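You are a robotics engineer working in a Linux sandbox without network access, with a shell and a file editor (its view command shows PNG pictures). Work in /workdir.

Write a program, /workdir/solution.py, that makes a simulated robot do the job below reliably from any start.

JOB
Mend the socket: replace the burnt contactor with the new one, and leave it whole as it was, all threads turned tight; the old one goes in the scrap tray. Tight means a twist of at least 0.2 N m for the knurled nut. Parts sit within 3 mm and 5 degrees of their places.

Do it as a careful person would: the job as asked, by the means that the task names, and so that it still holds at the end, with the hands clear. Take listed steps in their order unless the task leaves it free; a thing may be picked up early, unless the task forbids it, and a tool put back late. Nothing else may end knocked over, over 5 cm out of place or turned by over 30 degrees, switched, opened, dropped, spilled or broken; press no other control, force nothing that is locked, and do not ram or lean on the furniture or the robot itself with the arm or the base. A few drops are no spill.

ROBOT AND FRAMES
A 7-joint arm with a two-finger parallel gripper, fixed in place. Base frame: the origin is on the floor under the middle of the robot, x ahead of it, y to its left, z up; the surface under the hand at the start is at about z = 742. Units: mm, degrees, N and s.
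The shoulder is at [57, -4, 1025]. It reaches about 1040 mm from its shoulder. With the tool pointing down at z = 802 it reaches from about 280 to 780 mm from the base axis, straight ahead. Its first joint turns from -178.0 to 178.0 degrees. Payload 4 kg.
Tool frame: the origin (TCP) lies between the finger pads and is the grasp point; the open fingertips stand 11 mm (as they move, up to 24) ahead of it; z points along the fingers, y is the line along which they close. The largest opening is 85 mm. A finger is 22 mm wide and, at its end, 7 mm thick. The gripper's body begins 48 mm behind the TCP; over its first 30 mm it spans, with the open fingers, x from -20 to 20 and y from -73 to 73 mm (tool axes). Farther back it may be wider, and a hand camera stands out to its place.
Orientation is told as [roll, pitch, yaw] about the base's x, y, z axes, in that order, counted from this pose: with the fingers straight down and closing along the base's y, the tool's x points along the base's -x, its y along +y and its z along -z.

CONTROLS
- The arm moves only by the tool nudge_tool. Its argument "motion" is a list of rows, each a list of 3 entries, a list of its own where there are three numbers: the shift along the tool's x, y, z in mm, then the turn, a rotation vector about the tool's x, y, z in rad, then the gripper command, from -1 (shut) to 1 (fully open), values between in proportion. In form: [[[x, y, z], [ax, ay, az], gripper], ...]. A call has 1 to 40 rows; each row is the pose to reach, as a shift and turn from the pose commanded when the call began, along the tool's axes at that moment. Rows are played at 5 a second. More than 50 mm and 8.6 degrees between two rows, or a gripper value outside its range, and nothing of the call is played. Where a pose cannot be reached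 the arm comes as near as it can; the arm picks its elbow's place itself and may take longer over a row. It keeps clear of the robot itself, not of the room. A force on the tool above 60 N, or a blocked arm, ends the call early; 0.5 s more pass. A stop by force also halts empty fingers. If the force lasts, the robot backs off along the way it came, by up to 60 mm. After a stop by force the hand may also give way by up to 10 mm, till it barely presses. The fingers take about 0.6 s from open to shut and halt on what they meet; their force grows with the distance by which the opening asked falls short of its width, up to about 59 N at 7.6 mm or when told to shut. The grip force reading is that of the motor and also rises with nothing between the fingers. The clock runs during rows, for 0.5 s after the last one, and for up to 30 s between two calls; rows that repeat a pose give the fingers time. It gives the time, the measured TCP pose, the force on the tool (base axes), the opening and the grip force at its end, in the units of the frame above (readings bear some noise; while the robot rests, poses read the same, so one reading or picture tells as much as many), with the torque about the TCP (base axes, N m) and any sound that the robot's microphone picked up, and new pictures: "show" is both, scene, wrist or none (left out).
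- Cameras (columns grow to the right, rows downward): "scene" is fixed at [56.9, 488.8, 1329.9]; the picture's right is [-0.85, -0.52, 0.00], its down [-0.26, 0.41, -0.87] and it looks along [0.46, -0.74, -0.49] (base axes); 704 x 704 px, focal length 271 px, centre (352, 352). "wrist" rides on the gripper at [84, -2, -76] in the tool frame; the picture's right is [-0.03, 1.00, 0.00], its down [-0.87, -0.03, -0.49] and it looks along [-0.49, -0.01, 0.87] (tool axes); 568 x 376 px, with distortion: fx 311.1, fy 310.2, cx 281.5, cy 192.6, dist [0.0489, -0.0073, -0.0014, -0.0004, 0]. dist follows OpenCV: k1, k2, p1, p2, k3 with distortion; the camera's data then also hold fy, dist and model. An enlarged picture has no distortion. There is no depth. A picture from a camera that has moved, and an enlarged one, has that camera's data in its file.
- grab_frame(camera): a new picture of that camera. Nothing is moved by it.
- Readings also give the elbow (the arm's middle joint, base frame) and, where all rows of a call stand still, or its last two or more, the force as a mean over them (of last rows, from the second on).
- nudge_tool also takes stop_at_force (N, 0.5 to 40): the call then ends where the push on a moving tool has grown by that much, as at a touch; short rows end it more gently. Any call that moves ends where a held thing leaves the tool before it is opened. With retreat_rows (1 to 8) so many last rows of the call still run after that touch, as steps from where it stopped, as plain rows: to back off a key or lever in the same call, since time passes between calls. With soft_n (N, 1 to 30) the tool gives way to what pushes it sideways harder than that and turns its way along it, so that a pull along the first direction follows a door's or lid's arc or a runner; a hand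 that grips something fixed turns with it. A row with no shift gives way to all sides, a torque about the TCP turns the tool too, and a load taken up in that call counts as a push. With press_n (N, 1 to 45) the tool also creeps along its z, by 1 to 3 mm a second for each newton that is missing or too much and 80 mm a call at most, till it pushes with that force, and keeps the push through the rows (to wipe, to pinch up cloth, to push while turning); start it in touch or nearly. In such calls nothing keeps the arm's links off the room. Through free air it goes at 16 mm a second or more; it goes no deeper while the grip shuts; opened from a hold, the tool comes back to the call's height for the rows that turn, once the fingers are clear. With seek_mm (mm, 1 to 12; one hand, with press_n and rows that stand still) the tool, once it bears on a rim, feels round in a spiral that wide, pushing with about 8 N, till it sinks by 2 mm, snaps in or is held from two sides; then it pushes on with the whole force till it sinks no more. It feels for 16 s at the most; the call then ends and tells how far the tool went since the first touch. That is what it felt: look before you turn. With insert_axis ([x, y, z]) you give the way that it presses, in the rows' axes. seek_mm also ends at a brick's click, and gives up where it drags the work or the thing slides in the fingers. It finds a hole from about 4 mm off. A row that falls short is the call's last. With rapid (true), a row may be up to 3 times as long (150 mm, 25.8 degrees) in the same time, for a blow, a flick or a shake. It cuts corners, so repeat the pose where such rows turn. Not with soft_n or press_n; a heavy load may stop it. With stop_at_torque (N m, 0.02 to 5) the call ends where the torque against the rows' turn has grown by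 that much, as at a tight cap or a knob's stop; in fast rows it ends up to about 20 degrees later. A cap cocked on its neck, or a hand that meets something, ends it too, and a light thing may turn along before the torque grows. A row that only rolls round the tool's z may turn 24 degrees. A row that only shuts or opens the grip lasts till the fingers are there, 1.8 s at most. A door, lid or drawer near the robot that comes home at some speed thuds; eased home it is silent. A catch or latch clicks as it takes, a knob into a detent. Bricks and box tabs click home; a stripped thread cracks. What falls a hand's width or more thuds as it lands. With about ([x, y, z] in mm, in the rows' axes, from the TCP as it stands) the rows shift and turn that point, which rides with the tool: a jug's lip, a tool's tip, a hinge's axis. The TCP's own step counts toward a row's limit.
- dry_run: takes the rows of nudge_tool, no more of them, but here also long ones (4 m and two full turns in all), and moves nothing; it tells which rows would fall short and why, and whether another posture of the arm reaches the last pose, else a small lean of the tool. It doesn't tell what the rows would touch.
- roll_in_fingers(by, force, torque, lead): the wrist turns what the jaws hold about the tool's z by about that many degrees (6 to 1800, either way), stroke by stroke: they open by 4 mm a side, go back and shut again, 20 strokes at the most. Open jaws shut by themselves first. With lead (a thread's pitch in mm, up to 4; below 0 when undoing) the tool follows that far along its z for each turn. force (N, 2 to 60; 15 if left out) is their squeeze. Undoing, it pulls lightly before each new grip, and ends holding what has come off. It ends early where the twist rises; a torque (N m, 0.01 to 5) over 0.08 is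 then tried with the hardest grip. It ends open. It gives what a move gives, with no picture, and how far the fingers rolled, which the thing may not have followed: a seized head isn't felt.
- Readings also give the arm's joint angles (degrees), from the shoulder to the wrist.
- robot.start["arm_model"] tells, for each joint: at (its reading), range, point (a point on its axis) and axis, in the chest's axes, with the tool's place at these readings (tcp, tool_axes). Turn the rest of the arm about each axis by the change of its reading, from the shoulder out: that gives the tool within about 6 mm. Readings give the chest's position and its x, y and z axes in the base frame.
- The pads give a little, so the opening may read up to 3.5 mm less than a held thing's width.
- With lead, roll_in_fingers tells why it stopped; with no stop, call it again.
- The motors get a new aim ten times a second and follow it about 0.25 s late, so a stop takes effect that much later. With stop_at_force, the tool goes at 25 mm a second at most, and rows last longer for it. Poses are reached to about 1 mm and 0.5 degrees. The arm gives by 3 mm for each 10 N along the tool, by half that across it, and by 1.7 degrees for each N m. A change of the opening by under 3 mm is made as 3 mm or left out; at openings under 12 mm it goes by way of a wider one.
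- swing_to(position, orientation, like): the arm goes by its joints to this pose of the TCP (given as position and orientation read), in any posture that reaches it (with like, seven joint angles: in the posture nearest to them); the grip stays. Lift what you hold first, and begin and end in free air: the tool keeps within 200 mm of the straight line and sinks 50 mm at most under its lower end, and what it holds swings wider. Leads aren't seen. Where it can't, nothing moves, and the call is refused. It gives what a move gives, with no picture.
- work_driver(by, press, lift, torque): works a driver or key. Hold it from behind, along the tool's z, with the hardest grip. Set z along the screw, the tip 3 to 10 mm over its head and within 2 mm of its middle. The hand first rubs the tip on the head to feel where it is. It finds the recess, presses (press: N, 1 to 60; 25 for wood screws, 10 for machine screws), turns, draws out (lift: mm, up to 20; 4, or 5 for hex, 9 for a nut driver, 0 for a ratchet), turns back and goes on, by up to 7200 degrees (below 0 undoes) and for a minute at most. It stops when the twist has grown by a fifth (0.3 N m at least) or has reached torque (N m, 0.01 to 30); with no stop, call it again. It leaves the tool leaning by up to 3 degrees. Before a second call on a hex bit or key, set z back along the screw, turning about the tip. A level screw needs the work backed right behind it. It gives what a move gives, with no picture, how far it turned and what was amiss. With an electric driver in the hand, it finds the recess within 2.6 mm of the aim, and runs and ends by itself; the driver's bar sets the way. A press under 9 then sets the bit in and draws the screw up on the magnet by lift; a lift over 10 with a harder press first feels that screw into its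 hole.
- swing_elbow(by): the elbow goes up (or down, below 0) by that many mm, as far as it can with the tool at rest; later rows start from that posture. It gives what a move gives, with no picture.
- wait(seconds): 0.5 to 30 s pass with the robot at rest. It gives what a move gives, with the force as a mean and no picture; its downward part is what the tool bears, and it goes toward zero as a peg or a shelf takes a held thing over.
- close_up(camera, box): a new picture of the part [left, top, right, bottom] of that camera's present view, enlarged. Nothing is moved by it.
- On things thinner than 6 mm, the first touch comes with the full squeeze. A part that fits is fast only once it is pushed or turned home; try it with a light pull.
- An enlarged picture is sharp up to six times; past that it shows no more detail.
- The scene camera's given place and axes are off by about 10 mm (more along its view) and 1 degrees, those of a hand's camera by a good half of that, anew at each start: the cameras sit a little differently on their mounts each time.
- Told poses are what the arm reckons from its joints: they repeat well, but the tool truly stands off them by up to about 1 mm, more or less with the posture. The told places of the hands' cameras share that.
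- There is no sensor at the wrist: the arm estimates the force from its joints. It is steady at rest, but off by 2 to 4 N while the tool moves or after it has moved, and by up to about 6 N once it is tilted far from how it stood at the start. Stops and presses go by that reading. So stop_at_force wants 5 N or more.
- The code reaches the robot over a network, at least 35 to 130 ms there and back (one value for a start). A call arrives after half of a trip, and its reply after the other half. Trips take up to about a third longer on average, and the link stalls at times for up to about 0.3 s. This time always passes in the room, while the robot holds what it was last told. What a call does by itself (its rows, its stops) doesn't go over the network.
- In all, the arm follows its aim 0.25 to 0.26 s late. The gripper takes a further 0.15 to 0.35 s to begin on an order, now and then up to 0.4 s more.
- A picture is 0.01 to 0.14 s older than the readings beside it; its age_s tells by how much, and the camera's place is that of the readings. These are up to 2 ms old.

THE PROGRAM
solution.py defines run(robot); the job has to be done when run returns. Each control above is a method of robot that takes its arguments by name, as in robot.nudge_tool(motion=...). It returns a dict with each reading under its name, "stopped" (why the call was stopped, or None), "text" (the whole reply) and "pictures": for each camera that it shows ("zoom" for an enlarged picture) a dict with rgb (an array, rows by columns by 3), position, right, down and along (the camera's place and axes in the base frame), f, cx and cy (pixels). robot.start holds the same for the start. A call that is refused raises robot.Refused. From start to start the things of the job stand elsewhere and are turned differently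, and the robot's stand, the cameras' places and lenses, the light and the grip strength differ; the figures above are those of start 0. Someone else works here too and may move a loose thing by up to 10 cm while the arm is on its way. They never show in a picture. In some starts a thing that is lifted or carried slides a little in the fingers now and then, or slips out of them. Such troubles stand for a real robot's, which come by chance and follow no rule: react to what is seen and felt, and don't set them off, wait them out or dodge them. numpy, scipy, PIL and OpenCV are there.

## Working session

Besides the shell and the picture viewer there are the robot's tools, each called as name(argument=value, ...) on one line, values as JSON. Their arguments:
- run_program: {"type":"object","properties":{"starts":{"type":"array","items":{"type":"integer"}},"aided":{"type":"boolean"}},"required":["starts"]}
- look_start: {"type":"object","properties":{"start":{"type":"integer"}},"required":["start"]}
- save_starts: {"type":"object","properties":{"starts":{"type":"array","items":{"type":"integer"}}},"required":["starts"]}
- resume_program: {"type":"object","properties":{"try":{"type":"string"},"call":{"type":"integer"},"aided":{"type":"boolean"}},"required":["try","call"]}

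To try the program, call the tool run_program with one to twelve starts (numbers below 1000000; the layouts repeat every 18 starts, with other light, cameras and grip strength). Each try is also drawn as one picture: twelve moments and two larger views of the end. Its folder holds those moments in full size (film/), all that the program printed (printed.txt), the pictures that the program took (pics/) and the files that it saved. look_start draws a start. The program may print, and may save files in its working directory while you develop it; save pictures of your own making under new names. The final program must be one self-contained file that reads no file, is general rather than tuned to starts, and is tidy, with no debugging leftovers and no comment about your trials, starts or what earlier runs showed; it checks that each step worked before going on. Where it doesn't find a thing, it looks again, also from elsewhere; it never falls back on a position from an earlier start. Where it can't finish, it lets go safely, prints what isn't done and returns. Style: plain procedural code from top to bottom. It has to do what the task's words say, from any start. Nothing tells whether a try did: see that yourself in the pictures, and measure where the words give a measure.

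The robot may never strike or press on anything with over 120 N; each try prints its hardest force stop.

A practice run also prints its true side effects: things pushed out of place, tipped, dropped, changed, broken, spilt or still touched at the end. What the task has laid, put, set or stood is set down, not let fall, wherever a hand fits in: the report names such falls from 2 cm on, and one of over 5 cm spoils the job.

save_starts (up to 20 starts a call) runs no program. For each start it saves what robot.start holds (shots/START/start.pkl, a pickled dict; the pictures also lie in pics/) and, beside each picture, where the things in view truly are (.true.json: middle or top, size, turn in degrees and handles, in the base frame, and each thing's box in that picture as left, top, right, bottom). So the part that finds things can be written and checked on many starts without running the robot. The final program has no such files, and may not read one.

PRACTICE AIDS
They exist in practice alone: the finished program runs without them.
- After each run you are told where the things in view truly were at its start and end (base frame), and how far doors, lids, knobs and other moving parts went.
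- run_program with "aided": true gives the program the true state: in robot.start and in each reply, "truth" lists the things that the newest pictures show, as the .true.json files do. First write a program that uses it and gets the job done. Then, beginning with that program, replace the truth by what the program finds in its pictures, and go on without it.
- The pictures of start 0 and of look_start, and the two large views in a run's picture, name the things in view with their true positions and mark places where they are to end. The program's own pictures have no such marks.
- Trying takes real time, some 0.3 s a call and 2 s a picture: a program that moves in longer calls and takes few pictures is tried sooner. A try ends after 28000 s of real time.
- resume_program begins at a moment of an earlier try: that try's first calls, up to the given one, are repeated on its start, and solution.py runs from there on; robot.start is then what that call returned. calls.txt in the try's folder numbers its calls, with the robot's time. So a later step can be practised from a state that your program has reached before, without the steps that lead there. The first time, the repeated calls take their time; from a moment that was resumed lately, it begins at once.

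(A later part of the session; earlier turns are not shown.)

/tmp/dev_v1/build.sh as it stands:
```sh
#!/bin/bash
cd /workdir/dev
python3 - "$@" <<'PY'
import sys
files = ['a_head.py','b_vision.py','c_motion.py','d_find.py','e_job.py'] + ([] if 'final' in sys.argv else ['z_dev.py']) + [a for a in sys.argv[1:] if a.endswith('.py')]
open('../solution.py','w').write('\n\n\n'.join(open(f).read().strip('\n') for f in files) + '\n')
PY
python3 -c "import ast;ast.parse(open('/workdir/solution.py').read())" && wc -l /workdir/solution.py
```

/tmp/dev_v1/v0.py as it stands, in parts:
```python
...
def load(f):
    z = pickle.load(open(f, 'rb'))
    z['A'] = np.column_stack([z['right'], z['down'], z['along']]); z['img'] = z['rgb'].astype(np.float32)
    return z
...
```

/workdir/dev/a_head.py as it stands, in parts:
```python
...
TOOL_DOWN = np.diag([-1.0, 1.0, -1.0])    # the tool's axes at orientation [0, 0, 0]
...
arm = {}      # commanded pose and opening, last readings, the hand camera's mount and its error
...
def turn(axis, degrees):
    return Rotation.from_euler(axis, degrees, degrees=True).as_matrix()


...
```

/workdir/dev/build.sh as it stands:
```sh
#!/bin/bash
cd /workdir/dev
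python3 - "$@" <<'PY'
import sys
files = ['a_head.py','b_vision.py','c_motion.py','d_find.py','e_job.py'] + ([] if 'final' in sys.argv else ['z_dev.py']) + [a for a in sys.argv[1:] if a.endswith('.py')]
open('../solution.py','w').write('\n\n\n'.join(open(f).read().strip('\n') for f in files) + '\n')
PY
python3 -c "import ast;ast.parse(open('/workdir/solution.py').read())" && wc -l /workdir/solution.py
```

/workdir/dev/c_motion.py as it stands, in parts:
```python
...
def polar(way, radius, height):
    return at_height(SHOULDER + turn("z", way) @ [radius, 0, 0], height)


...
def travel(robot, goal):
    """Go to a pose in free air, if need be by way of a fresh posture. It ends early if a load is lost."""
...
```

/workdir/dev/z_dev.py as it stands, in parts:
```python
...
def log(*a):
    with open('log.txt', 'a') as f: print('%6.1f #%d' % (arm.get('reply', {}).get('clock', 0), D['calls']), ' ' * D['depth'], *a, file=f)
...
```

```bash
cd /workdir && ls shots | head -3; python3 - <<'E'
import pickle,glob
s=pickle.load(open(sorted(glob.glob('/workdir/shots/*/start.pkl'))[0],'rb'))
print(s.keys()); print(s['arm_model']); print(s['joint angles'], s['position'])
E
```

```text
0
1
10
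dict_keys(['stopped', 'text', 'clock', 'position', 'orientation', 'wrist_force', 'moment', 'opening', 'finger_force', 'joint angles', 'elbow', 'chest position', 'chest axes', 'pictures', 'arm_model'])
{'at': [-33.72, 25.22, -64.29, 91.11, 23.07, 78.34, 146.78], 'range': [[-175.0, 175.0], [-126.0, 126.0], [-175.0, 175.0], [2.0, 145.0], [-175.0, 175.0], [-117.0, 117.0], [-175.0, 175.0]], 'point': [[60.0, 0.0, -128.4], [57.0, -4.5, 0.0], [128.0, -59.5, 190.3], [199.8, -104.1, 383.1], [367.9, 12.8, 343.4], [454.6, 69.7, 321.9], [454.4, 69.9, 154.5]], 'axis': [[0.0, 0.0, 1.0], [0.5551, 0.8318, 0.0], [-0.3544, 0.2366, -0.9047], [-0.4371, 0.8134, 0.3839], [-0.8196, -0.536, 0.2023], [-0.5473, 0.837, 0.0002], [0.0003, 0.0, 1.0]], 'slides': [False, False, False, False, False, False, False], 'tcp': [454.4, 69.9, 12.4], 'tool_axes': [[-1.0, 0.0008, 0.0003], [0.0008, 1.0, 0.0], [-0.0003, 0.0, -1.0]]}
[-33.7, 25.2, -64.3, 91.1, 23.1, 78.3, 146.8] [454.5, 69.5, 1037.3]
```

```bash
cd /workdir && cat > dev/t14.py <<'E'
import pickle,glob,re,sys,numpy as np
from scipy.spatial.transform import Rotation as R
from scipy.optimize import least_squares
np.set_printoptions(suppress=True,precision=0,linewidth=200)
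s=pickle.load(open('/workdir/shots/0/start.pkl','rb')); M=s['arm_model']
P=np.array(M['point']);A=np.array(M['axis']);A/=np.linalg.norm(A,axis=1)[:,None];q0=np.array(M['at'])
def fk(q):
    p=np.array(M['tcp'],float); Rt=np.array(M['tool_axes']).T; e=P[3].copy()
    for j in range(6,-1,-1):
        r=R.from_rotvec(A[j]*np.radians(q[j]-q0[j])).as_matrix(); p=P[j]+r@(p-P[j]); Rt=r@Rt
        if j<3: e=P[j]+r@(e-P[j])
    return p+[0,0,1024.8],Rt,e+[0,0,1024.8]
if __name__=='__main__':
  r,st=sys.argv[1].split('_'); t0,t1=map(float,sys.argv[2:4])
  for l in open('runs/%03d_start%s/log.txt'%(int(r),st)):
    m=re.search(r'\. (\w+) (\d+) .*?(\[[^\]]*\]) (\[[^\]]*\]) F.*J3,7 \[(-?\d+), (-?\d+)\]',l)
    if not m: continue
    t=float(l.split()[0])
    if not t0<=t<=t1 or (m[2]=='1' and len(sys.argv)<5): continue
    p=np.array(eval(m[3]));Rt=R.from_euler('xyz',eval(m[4]),degrees=True).as_matrix()@np.diag([-1,1,-1]); j3,j7=int(m[5]),int(m[6])
    def res(q):
        a,b,_=fk(q); return np.concatenate([(a-p)/5,R.from_matrix(b.T@Rt).as_rotvec(degrees=True),[q[2]-j3,q[6]-j7]])
    best=min((least_squares(res,[a,b,j3,80,0,70,j7],bounds=([-180,-126,-180,2,-180,-120,-180],[180,126,180,145,180,120,180])) for a,b in ((0,40),(120,-40),(-120,-40))),key=lambda x:x.cost)
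    print(t,m[1],m[2],p,np.array(eval(m[4])),'q',best.x,'elbow',fk(best.x)[2],'%.1f'%best.cost)
E
python3 - <<'E'
import re,glob
for d in sorted(glob.glob('/workdir/runs/02[23]_start*'))+sorted(glob.glob('/workdir/runs/019_start*')):
    out=[];prev=0
    for l in open(d+'/log.txt'):
        m=re.search(r'J3,7 \[(-?\d+), (-?\d+)\]',l)
        if m:
            j=int(m[1])
            if abs(j)>95 and abs(prev)<=95: out.append(l.split()[0])
            prev=j
    if out: print(d[-11:],out[:8],len(out))
E
```

```text
022_start23 ['315.6', '346.3', '376.1'] 3
022_start27 ['87.9'] 1
022_start31 ['277.4', '308.5', '341.3'] 3
023_start37 ['1213.2', '1417.4'] 2
023_start38 ['377.7', '399.6', '413.0', '426.2', '439.9', '453.5', '467.0', '660.6'] 22
023_start40 ['1421.1', '1431.1', '1455.6', '1480.3', '1725.2', '1749.0'] 6
023_start41 ['190.6', '210.0', '314.8', '328.3', '341.7', '355.2', '368.6', '382.3'] 18
023_start42 ['211.2'] 1
023_start45 ['422.9', '443.2', '468.8'] 3
023_start46 ['420.7'] 1
019_start18 ['209.7'] 1
019_start22 ['270.5', '303.0', '335.6'] 3
019_start23 ['294.4', '325.9', '356.8', '477.6', '496.4', '741.2', '763.6', '776.9'] 14
019_start24 ['224.1'] 1
019_start26 ['332.5', '366.2', '398.6'] 3
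019_start27 ['86.6'] 1
```

```bash
cd /workdir && python3 dev/t14.py 22_27 60 135; echo; python3 dev/t14.py 23_41 160 215; echo;  python3 dev/t14.py 23_41 710 735
```

```text
66.9 nudge 16 [641. -90. 909.] [-0. -0. 54.] q [ -18.   46.  -19.   66.   14.   70. -126.] elbow [ 342.  -98. 1321.] 0.0
71.5 nudge 31 [670. -24. 909.] [  0.   0. -66.] q [-25.  62. -66.  58.  54.  87.  88.] elbow [ 389. -164. 1230.] 0.0
79.0 nudge 20 [ 588.  -21. 1092.] [  0.  30. 178.] q [-47.  18. -59.  94.  27.  49. -22.] elbow [ 138.  -96. 1427.] 0.0
87.9 nudge 9 [ 433.  143. 1092.] [   0.   30. -159.] q [ -91.   13. -122.  111.   21.   47.  -19.] elbow [  44.  -92. 1435.] 0.0
91.4 nudge 14 [668. 219. 894.] [ -0.  -0. -90.] q [  3.  63. -57.  48.  49.  87.  48.] elbow [ 434.   10. 1218.] 0.1
99.0 nudge 5 [668. 219. 851.] [  0.  -0. -90.] q [  2.  66. -57.  52.  51.  82.  46.] elbow [ 443.    2. 1200.] 0.0
100.7 nudge 10 [668. 218. 850.] [-0.  0. 49.] q [  39.   62.   53.   54.  -46.   80. -128.] elbow [ 358.  228. 1216.] 0.0
105.6 nudge 13 [668. 219. 851.] [ -0.  -0. -10.] q [  2.  65. -55.  52.  49.  81. 127.] elbow [ 441.    5. 1204.] 0.0
112.0 nudge 13 [667. 219. 852.] [-0.  0. 50.] q [  40.   63.   57.   55.  -49.   82. -126.] elbow [ 356.  236. 1209.] 0.0
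118.3 nudge 13 [668. 219. 852.] [ -0.  -0. -10.] q [  2.  65. -55.  52.  49.  81. 127.] elbow [ 440.    5. 1205.] 0.0
124.6 nudge 13 [668. 219. 853.] [-0.  0. 50.] q [  40.   63.   57.   55.  -49.   82. -126.] elbow [ 356.  236. 1210.] 0.1
130.9 nudge 13 [668. 219. 854.] [ -0.  -0. -10.] q [  2.  65. -55.  52.  49.  81. 127.] elbow [ 440.    6. 1205.] 0.0

160.2 nudge 13 [603. 245. 848.] [-0. -0. 54.] q [  52.   62.   66.   71.  -55.   79. -116.] elbow [ 296.  289. 1220.] 0.1
166.5 nudge 13 [603. 244. 849.] [ 0.  0. -6.] q [ -2.  66. -68.  67.  59.  81. 116.] elbow [ 441.  -23. 1202.] 0.0
172.6 nudge 13 [603. 245. 849.] [-0. -0. 54.] q [  52.   62.   66.   71.  -55.   79. -116.] elbow [ 296.  289. 1220.] 0.1
178.8 nudge 13 [604. 244. 852.] [ 0.  0. -6.] q [ -2.  66. -69.  67.  60.  82. 116.] elbow [ 442.  -23. 1201.] 0.0
183.7 nudge 3 [603. 244. 856.] [ 0.  0. -6.] q [ -2.  66. -69.  67.  59.  82. 116.] elbow [ 441.  -23. 1203.] 0.0
184.8 nudge 2 [603. 244. 863.] [ 0.  0. -6.] q [ -2.  65. -69.  67.  59.  82. 116.] elbow [ 438.  -22. 1208.] 0.1
185.8 nudge 14 [448. 257. 817.] [  0.   0. -88.] q [  2.  50. -53. 100.  48.  56.  17.] elbow [ 380.    3. 1298.] 0.1
190.6 nudge 13 [ 407.  199. 1092.] [   0.   30. -150.] q [ -81.   14. -122.  112.   22.   47.  -20.] elbow [  60.  -98. 1434.] 0.0
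193.9 swing 0 [ 406.  200. 1092.] [   0.   30. -150.] q [ -79.   15. -121.  112.   24.   47.  -21.] elbow [  64. -101. 1433.] 0.0
197.1 nudge 2 [ 393.  221. 1092.] [   0.   30. -147.] q [ -77.   14. -122.  112.   22.   47.  -20.] elbow [  66.  -97. 1435.] 0.0
199.0 nudge 8 [476. 262. 947.] [   0.    0. -148.] q [-117.  -41. -120.   85.  -36.   75.   32.] elbow [ 172.  255. 1340.] 0.0
204.4 nudge 17 [466. 244. 922.] [-0. -0. 92.] q [-110.  -55.  -95.   91.  -55.   85.  -70.] elbow [ 165.  332. 1261.] 0.0
210.0 nudge 31 [455. 262. 921.] [  0.  -0. -28.] q [-131.  -31. -151.   91.  -17.   61.  136.] elbow [ 191.  180. 1382.] 0.0

714.1 nudge 17 [429.  93. 829.] [   0.   -0. -173.] q [-121.  -55. -100.  115.  -60.   68.   54.] elbow [ 231.  305. 1259.] 0.0
718.8 nudge 12 [430.  93. 768.] [   0.   -0. -173.] q [-124.  -62. -106.  117.  -69.   64.   59.] elbow [ 258.  316. 1219.] 0.0
723.0 nudge 10 [429.  92. 804.] [   0.   -0. -173.] q [-122.  -58. -102.  116.  -64.   67.   56.] elbow [ 242.  311. 1242.] 0.1
726.5 nudge 23 [690. -42. 816.] [ -0.  -0. -23.] q [-175.  -57. -155.   60.  -22.   67.  175.] elbow [ 413.   47. 1250.] 0.0
731.7 nudge 8 [690. -42. 916.] [ -0.  -0. -23.] q [-175.  -52. -152.   51.  -21.   80.  173.] elbow [ 392.   46. 1280.] 0.2
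733.9 nudge 8 [693. -41. 866.] [ -1.  -0. -22.] q [-175.  -55. -154.   55.  -21.   73.  175.] elbow [ 403.   47. 1265.] 0.0
```

```bash
cd /workdir && cat dev/resume.py dev/ed.py dev/lib.py; python3 dev/t14.py 22_27 0 12 all; ls runs/023_start41 | head -5; dev/S 23 40; dev/L 23_40 1400 1500 'PIC|CHAOS|sightings|any_pose' | head -20
```

```text
"""resume.py try call codefile : builds solution.py that restores the state at that call and runs resumed(robot)"""
import sys, pickle, base64, subprocess, glob, os
r, s = sys.argv[1].split('_'); d = '/workdir/runs/%03d_start%s' % (int(r), s); call = int(sys.argv[2])
f = open(d + '/states.pkl', 'rb')
mat = None
while True:
    n, a, w = pickle.load(f)
    if 'mat' in w: mat = w['mat']
    if n == call: break
if mat: w['mat'] = (mat[0].astype('float32'), mat[1])
code = sys.argv[3]
if os.path.exists(code): code = open(code).read()
open('/workdir/dev/_resume.py', 'w').write('''
import base64
def P(name): return [p for p in world['parts'] if name in p['name']][0]
def _run(robot):
    a, w = pickle.loads(__import__('lzma').decompress(base64.b64decode(%r))); arm.update(a); world.update(w); arm['reply'] = robot.start; D['calls'] = %d
%s
''' % (base64.b64encode(__import__('lzma').compress(pickle.dumps((a, w)))), call, ''.join('    ' + l + '\n' for l in code.split('\n'))))
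subprocess.run(['/workdir/dev/build.sh', '_resume.py'])
def sub(f, a, b):
    p = '/workdir/dev/' + f; s = open(p).read()
    assert s.count(a) == 1, (f, s.count(a), a[:60])
    open(p, 'w').write(s.replace(a, b))
def func(f, name, new):
    import re
    p = '/workdir/dev/' + f; s = open(p).read()
    m = re.search(r'^def %s\(.*?(?=\n\n\n|\n*\Z)' % name, s, re.S | re.M); assert m, name
    s = s[:m.start()] + new.strip('\n') + s[m.end():]
    open(p, 'w').write(re.sub(r'\n{4,}', '\n\n\n', s))
import pickle, glob, time, sys, os
for _f in ['a_head.py','b_vision.py','c_motion.py','d_find.py','e_job.py']: exec(compile(open('/workdir/dev/' + _f).read(), _f, 'exec'))
sys.path.insert(0, '/workdir/dev')
from mont import mont
np.set_printoptions(suppress=True, linewidth=200, precision=2)
def V(f):
    if not os.path.exists(f):
        run, k = f.split(':'); r, s = run.split('_'); f = glob.glob('/workdir/runs/%03d_start%s/k%03d_*.pkl' % (int(r), s, int(k)))[0]
    z = pickle.load(open(f, 'rb'))
    arm['camera error'] = z['error']; world.clear(); world.update(z['world'])
    [p.setdefault('failed grasps', []) for p in world['parts']]
    if 'tray half size' not in world: world.pop('tray', None)
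    v = make_view(z, dict(position=z['tcp'], orientation=z['ori'], opening=z['opening'])); v['truth'] = z['truth']; v['rgb'] = z['rgb']; v['file'] = f; v['opening'] = z['opening']; return v
def P(name): return [p for p in world['parts'] if name in p['name']][0]
def E(pose): return np.r_[pose[0], Rotation.from_matrix(pose[1]).as_euler('xyz', degrees=True)]
def draw(v, shape=None, pose=None, k=1):
    im = cv2.resize(v['rgb'], None, fx=k, fy=k, interpolation=cv2.INTER_CUBIC)
    if pose is not None:
        Pt, n, f, real = match_edges(v, shape, pose, 0.5); px = project(v, placed(pose, Pt))
        for p, q, r in zip(px, f, real):
            cv2.circle(im, tuple(int(round((x + 0.5) * k - 0.5)) for x in p), 1, (0, 255, 0) if r and np.linalg.norm(p - q) < 1 else (255, 255, 0) if r else (255, 0, 0), -1)
    return im
if __name__ == '__main__':
    mont([draw(V(f)) for f in sys.argv[3:]], '/tmp/m.png', int(sys.argv[1]), float(sys.argv[2]))
0.0 swing 0 [ 435. -331. 1092.] [ -0.  30. 138.] q [-65.   7. -26.  99.   5.  45.  -4.] elbow [  75.  -47. 1443.] 0.0
7.1 nudge 1 [ 435. -331. 1092.] [ -0.  30. 138.] q [-65.   7. -26.  99.   5.  45.  -4.] elbow [  75.  -47. 1443.] 0.0
7.9 nudge 10 [ 220. -474. 1092.] [ -0.  30. 108.] q [-80.   6.  -9.  99.   1.  45.  -1.] elbow [  62.  -44. 1443.] 0.0
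11.3 nudge 1 [ 220. -474. 1092.] [ -0.  30. 108.] q [-80.   6.  -9.  99.   1.  45.  -1.] elbow [  62.  -44. 1443.] 0.0
calls.txt
film
film.png
k001_find_socket.pkl
k002_find_socket.pkl
40 : S3 8°q.99 | 356:toss-guide 367:!take 370:!see_part 150°q.29 S3 94°q.39 89°q.33 0°q.96 8°q.99 | 566:drop-new 572:!take 8°q.99 | 637:drop-guide S3 0°q.98 | 745:drop-finned 751:!take 784:!see_part 90°q.50 90°q.85 | 873:toss-left S3 105°q.41 85°q.35 83°q.32 S3 151°q.31 148°q.10 S3 92°q.28 80°q.30 96°q.23 S3 67°q.66 | 1138:drop-left S3 96°q.26 98°q.36 98°q.36 S3 92°q.30 149°q.09 S3 104°q.32 96°q.39 S3 96°q.43 93°q.23 S2 89°q.30 S3 85°q.08 65°q.12 70°q.05 1488:BLOCK 1499:BLOCK S3 95°q.23 91°q.31 S3 S3 92°q.05 91°q.08 S0 S3 85°q.29 90°q.25 S3 107°q.39 S1 67°q.32 S2 78°q.26 S1 S2 1779:BLOCK 1780:BLOCK 72°q.28 69°q.25 : the left nut is nowhere in sight. Not done: start the left nut; star
1400.7 #688 PIC k160_views_round
1408.5 #691 PIC k161_views_round
1408.5 #691 < any_pose (<[588.5 -568.7 758.1] [-88.5 -0.1 87.9]>,0.30) pose=None height=5.90 cpu 7
1421.1 #694 PIC k162_locate
1421.1 #694 < sightings ([395.3 -173.8 755.8],[568.2 -181. 758.3],[609.8 -182.7 758.7]) pose=None height=5.90 cpu 2
1426.2 #697 PIC k163_views_round
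1431.1 #700 PIC k164_views_round
1439.1 #703 PIC k165_views_round
1439.1 #703 < any_pose (<[418.9 -186.3 751. ] [74. -70.8 -167. ]>,0.08) pose=None height=5.90 cpu 7
1450.7 #706 PIC k166_views_round
1455.6 #709 PIC k167_views_round
1463.5 #712 PIC k168_views_round
1463.5 #712 < any_pose (<[563.9 -157. 755.2] [64.5 -6.8 1. ]>,0.12) pose=None height=5.90 cpu 7
1475.2 #715 PIC k169_views_round
1480.3 #718 PIC k170_views_round
1488.2 #721 PIC k171_views_round
1488.2 #721 < any_pose (<[593.3 -154.9 749.8] [-18.3 -68.9 116.6]>,0.05) pose=None height=5.90 cpu 7
```

```bash
cd /workdir && dev/L 23_40 1135 1410 'left nut.,|locate|CHAOS|sightings' | cut -c1-200 | head -30; python3 dev/lib.py 3 1 23_40:159 23_40:160 23_40:161 $(ls runs/023_start40 | grep -E 'k1[2-5][0-9]_locate' | tail -3 | sed -E 's/k([0-9]+)_.*/23_40:\1/')
```

```text
1137.5 #583 CHAOS drop left nut
1140.7 #584 > locate left nut
1146.9 #589 PIC k127_locate ('knurled nut',[554,-610,764],746,81,96)
1146.9 #589 < sightings ([395.1 -505.4 756.4],[579.1 -482.1 756.8],[539.3 -475.1 757.6]) pose=None height=5.90 cpu 3
1225.9 #619 PIC k137_locate
1225.9 #619 < sightings ([388.8 -507.9 766.2],[386.4 -573. 766. ],[466.3 -469.4 756.1]) pose=None height=5.90 cpu 2
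1280.2 #640 PIC k144_locate
1280.2 #640 < sightings ([390.3 -592.2 764.2],[391.6 -508.4 763.4],[564.2 -620. 756.8]) pose=None height=5.90 cpu 3
1334.8 #661 PIC k151_locate
1334.8 #661 < sightings ([556.3 -601. 758.1],[577.3 -481.4 757.5],[656. -482.4 756.1]) pose=None height=5.90 cpu 2
1390.2 #682 PIC k158_locate
1390.2 #682 < sightings ([554.9 -611.3 756.5],[575.8 -543.7 756.9]) pose=None height=5.90 cpu 3
```

View /tmp/m.png

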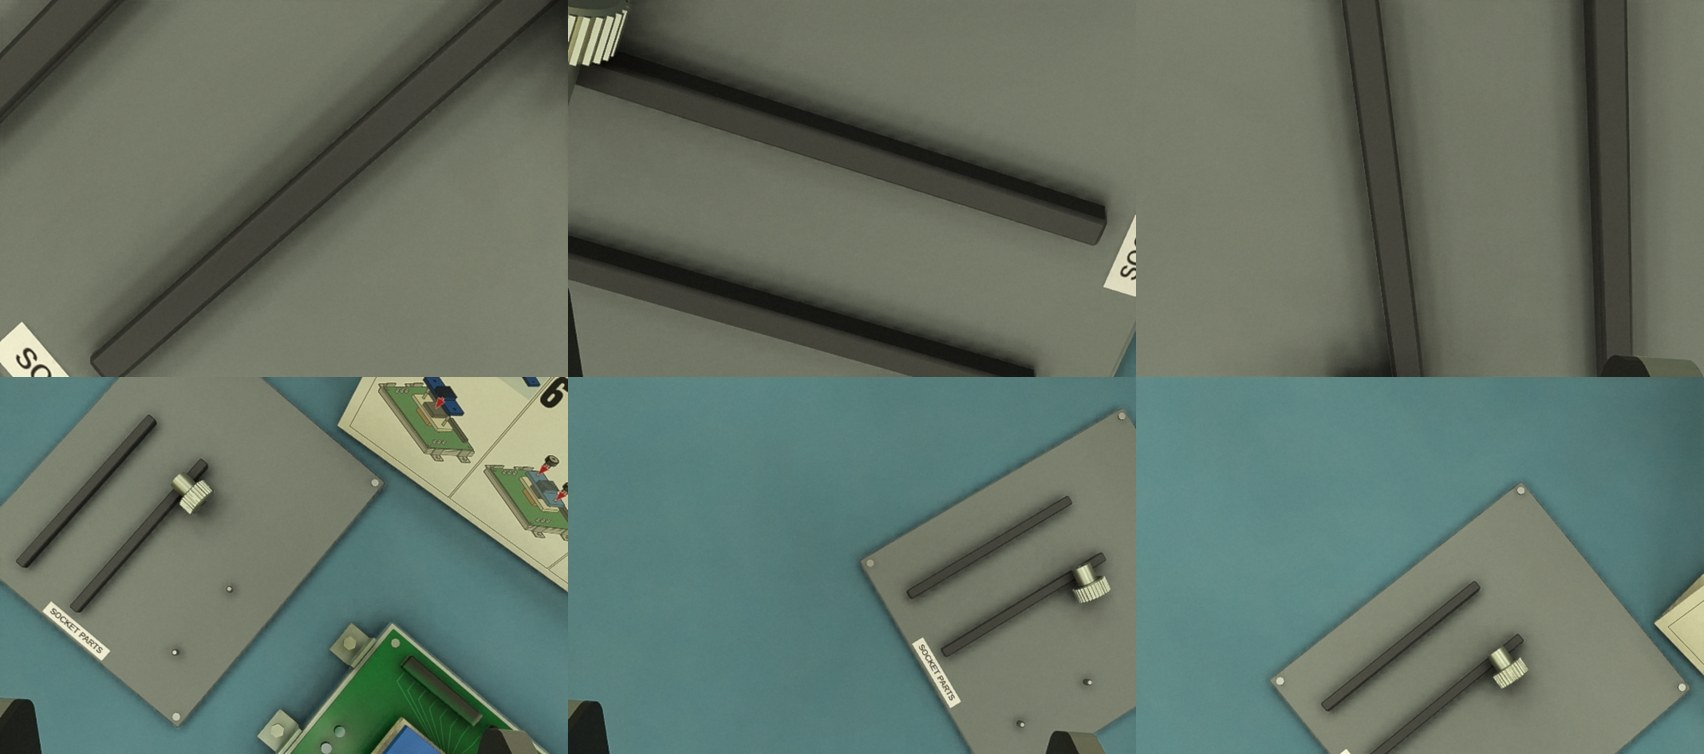

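```bash
cd /workdir && cat dev/t12.py dev/t11.py; dev/L 23_40 1280 1392 'PIC|any_pose' | cut -c1-120; python3 dev/lib.py 3 1 23_40:148 23_40:149 23_40:150 23_40:152 23_40:153 23_40:154
```

```text
exec(open('/workdir/dev/cases.py').read())
ims = []
_r = rate_pose
def rate_pose(views, part, pose):
    q = _r(views, part, pose); print('   ', middle_of(part['shape'], pose), E(pose)[3:], '%.2f' % q, ['%.2f' % fit_pose([v], part['shape'], pose, NUDGED)[1] for v in views], ['%.2f' % fit_pose([v], part['shape'], pose, FREE)[1] for v in views]); return q
for a in sys.argv[1:]:
    tag, k, name = a.split(':'); k = int(k)
    views = [V('%s:%d' % (tag, k + i)) for i in range(3)]; part = P(name); point = aim_point(views)
    pose, q = any_pose(views, part, point)
    print(tag, k, 'aim', point, 'fit', middle_of(part['shape'], pose), E(pose)[3:], q, 'gap', gap_to_rest(part, pose), 'bench', world['bench'], world['scale'], arm['camera error'])
    print([(t['name'], t.get('centre'), t.get('tilt')) for v in views[:1] for t in v['truth'] if part['shape'][:3] in t['name'] ])
    ims += [draw(v, part['shape'], pose) for v in views]
mont(ims, '/tmp/m.png', 3, 0.8)
exec(open('/workdir/dev/cases.py').read())
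from multiprocessing import Pool
kinds = sys.argv[1].split(',')
def one(c):
    kind, name, pics = c
    views = [V(p) for p in pics]; v = views[-1]; part = P(name); ts = truths(v, name) or truths(views[0], name)
    if kind == 'survey':
        place = on_level(v, [284, 188], world['bench'])[0]
        ts = [t for t in ts if np.abs(np.array(t['centre']) - place)[:2].max() < 150 and not is_another(part, stood_on(part['shape'], np.array(t['centre']), np.eye(3)))]
        s = sightings(v, part, place)
        hit = [i for i, p in enumerate(s) for t in ts if flat_distance(p, np.array(t['centre'])) < 20]
        return 'ok' if hit[:1] == [0] or (not ts and not s) else '%s %s n=%d rank=%s true=%s' % (pics[0], name, len(s), hit, [t['tilt'] for t in ts])
    if kind == 'round':
        point = aim_point(views); pose, q = any_pose(views, part, point)
        ts = [t for t in ts if flat_distance(np.array(t["centre"]), point) < 60]
        if not ts: return 'ok' if q < 0.45 else '%s %s FALSE %.2f' % (pics[0], name, q)
        if pose is None: return '%s %s NONE' % (pics[0], name)
        t = ts[0]; d = np.linalg.norm(middle_of(part['shape'], pose) - t['centre']); dl = abs(lean(pose[1]) - t['tilt'])
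        if part['shape'] == 'frame': dl = min(dl, abs(180 - lean(pose[1]) - t['tilt']))
        return 'ok' if d < 2 and dl < 3 and q > 0.8 else '%s %s q %.2f d %.1f lean %.0f/%d' % (pics[0], name, q, d, lean(pose[1]), t['tilt'])
cs = [c for c in cases([int(r) for r in sys.argv[2:]]) if c[0] in kinds]
cv2.setNumThreads(1)
with Pool(2) as p: res = p.map(one, cs, 1)
print(res.count('ok'), 'ok of', len(res)); print('\n'.join(r for r in res if r != 'ok'))
1280.2 #640 PIC k144_locate
1286.7 #643 PIC k145_views_round
1291.5 #646 PIC k146_views_round
1299.4 #649 PIC k147_views_round
1299.4 #649 < any_pose (<[372.8 -586.7 768.8] [104.7 -9.4 85.3]>,0.32) pose=None height=5.90 cpu 6
1310.5 #652 PIC k148_views_round
1315.2 #655 PIC k149_views_round
1323.0 #658 PIC k150_views_round
1323.0 #658 < any_pose (<[568.2 -611. 764.9] [96.1 13.6 -94.4]>,0.39) pose=None height=5.90 cpu 7
1334.8 #661 PIC k151_locate
1340.1 #664 PIC k152_views_round
1344.9 #667 PIC k153_views_round
1352.6 #670 PIC k154_views_round
1352.6 #670 < any_pose (<[567.9 -611. 764.9] [96.2 8.5 -94.9]>,0.43) pose=None height=5.90 cpu 7
1364.1 #673 PIC k155_views_round
1368.9 #676 PIC k156_views_round
1376.8 #679 PIC k157_views_round
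1376.8 #679 < any_pose (<[652.1 -496.5 756.9] [-98.2 -69. 5.4]>,0.23) pose=None height=5.90 cpu 8
1390.2 #682 PIC k158_locate
```

View /tmp/m.png

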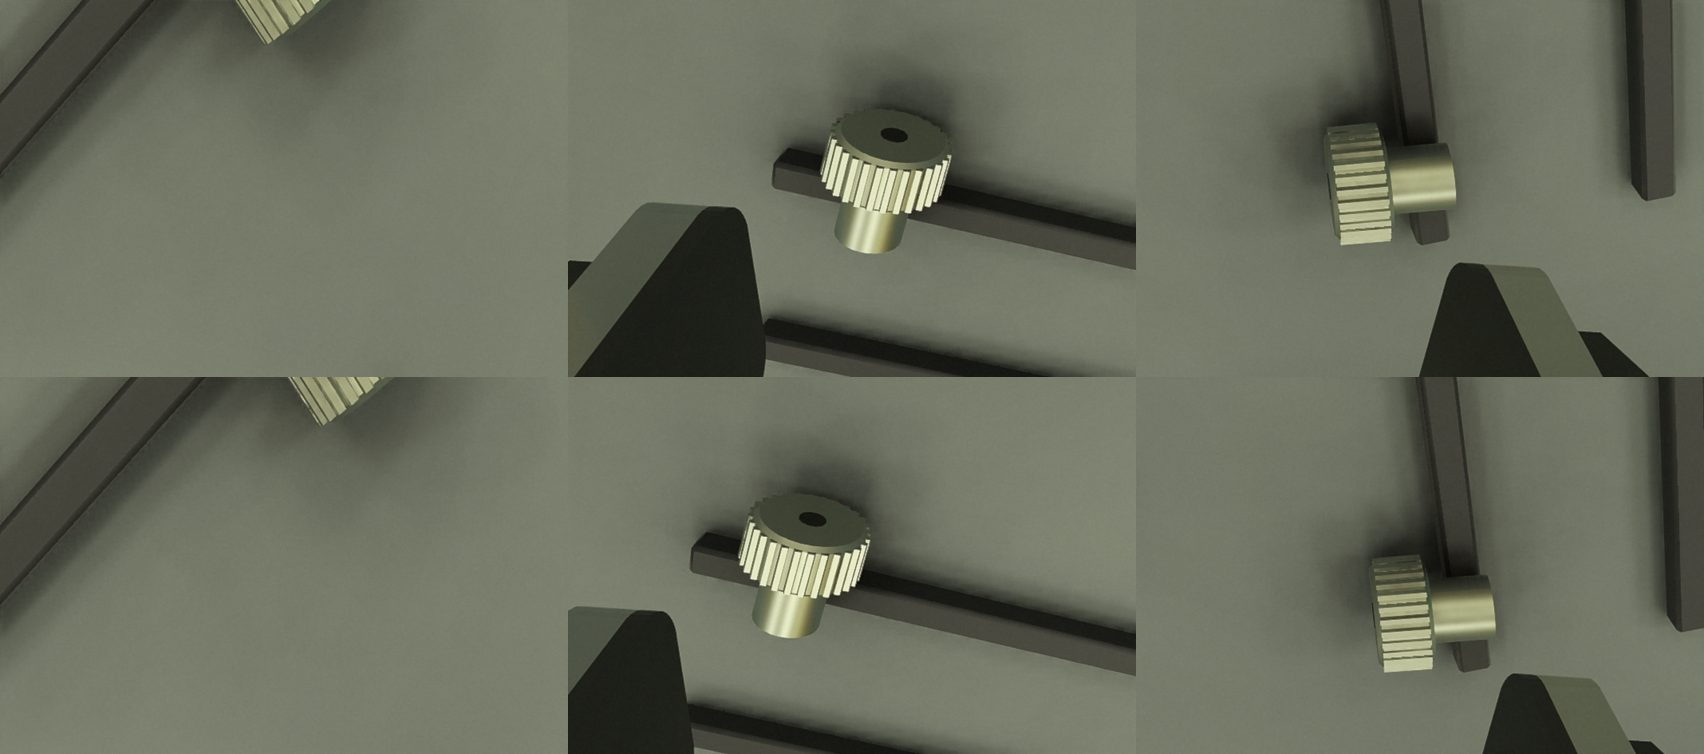

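```bash
cd /workdir && cat > /tmp/code.py <<'E'
def J(tag): print(tag, arm['reply']['clock'], arm['reply']['position'], arm['reply']['joint angles'], arm['reply']['elbow'], arm['reply']['opening'])
def sw(pose, like):
    o = Rotation.from_matrix(pose[1] @ TOOL_DOWN).as_euler("xyz", degrees=True)
    try:
        arm["reply"] = robot.swing_to(position=pose[0].tolist(), orientation=o.tolist(), like=list(like)); arm['aim'] = pose
        J('swung')
    except robot.Refused as e: print('refused', str(e)[:300])
J('start')
b = 0
def pose(r, t=30): return polar(b, r, 1092), turn("xyz", [0, t, b + 180]) @ TOOL_DOWN
travel(robot, pose(545)); J('545')
sw(pose(545), [b, 45, 0, 75, 0, 60, 0])
travel(robot, pose(455)); J('455')
sw(pose(455), [b, 45, 0, 75, 0, 60, 0])
arm['reply'] = robot.swing_elbow(by=100); J('elbow')
sw(pose(545), [b, 45, 0, 75, 0, 60, 0])
for r, t in ((600, 30), (496, 20), (444, 10), (417, 5)):
    travel(robot, pose(r, t)); J(str(r))
E
python3 dev/resume.py 23_41 375 /tmp/code.py
```

```text
1751 /workdir/solution.py
```

resume_program(try="023_start41", call=375, aided=true)

```text
start 41: the program ran to its end; ended at 746 s after 16 calls; force stops 0; side effects: none; picture: runs/024_start41/film.png
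truly, at the start (base frame, mm): contactor middle [584.0, -58.0, 755.0], turned 139.0 degrees; guide frame middle [600.0, 205.0, 781.0], turned -95.0 degrees; pusher block middle [600.0, 205.0, 788.0], turned -95.0 degrees; finned bridge middle [600.0, 205.0, 808.0], turned -95.0 degrees; knurled nut middle [604.0, 245.0, 821.0], turned -35.0 degrees; knurled nut middle [596.0, 164.0, 820.0], turned -95.0 degrees; burnt contactor middle [600.0, 205.0, 770.0], turned -95.0 degrees; scrap top [696.0, -46.0, 747.0], turned -96.0 degrees; scrap tray middle [696.0, -46.0, 757.0], turned -96.0 degrees
truly, at the end (base frame, mm): 
start 722.9 [429.6, 92.6, 805.2] [-122.9, -57.1, -103.0, 116.0, -63.5, 66.0, 56.6] [243.1, 306.0, 1248.0] 33.2
545 726.9 [604.6, 0.1, 1092.6] [-129.2, -38.4, -84.8, 90.8, -59.7, 71.3, 46.9] [220.0, 213.0, 1351.1] 33.2
swung 732.3 [605.5, 0.3, 1092.1] [-23.8, 14.1, -30.2, 91.6, 12.2, 46.6, -9.9] [148.2, -46.1, 1434.0] 33.2
455 734.4 [515.8, -0.2, 1092.5] [-30.8, 0.6, -30.5, 105.2, 0.1, 44.2, 0.2] [58.0, -6.0, 1446.3] 33.2
swung 735.3 [515.2, 0.2, 1092.0] [-30.8, 0.6, -30.5, 105.3, 0.1, 44.2, 0.2] [58.0, -6.0, 1446.3] 33.2
elbow 736.2 [515.4, 0.2, 1092.0] [-30.8, 0.6, -30.5, 105.3, 0.1, 44.2, 0.2] [58.0, -6.0, 1446.3] 33.2
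swung 737.7 [605.6, -0.4, 1092.0] [-23.3, 14.0, -29.5, 91.6, 11.9, 46.6, -9.6] [147.9, -45.0, 1434.0] 33.2
600 739.7 [660.2, 0.3, 1091.8] [-18.8, 21.4, -27.5, 81.7, 15.7, 49.6, -11.6] [201.1, -54.2, 1418.0] 33.2
496 742.2 [555.8, 0.1, 1091.8] [-22.9, 13.1, -28.8, 88.3, 8.7, 60.3, -7.1] [142.9, -41.9, 1434.9] 33.2
444 744.2 [504.1, -0.2, 1092.4] [-22.6, 12.7, -28.5, 86.1, 7.1, 72.7, -6.3] [140.1, -39.9, 1436.1] 33.2
417 745.9 [477.2, -0.2, 1092.6] [-22.4, 12.8, -28.3, 85.3, 6.5, 78.6, -6.1] [141.1, -40.1, 1436.0] 33.2
```

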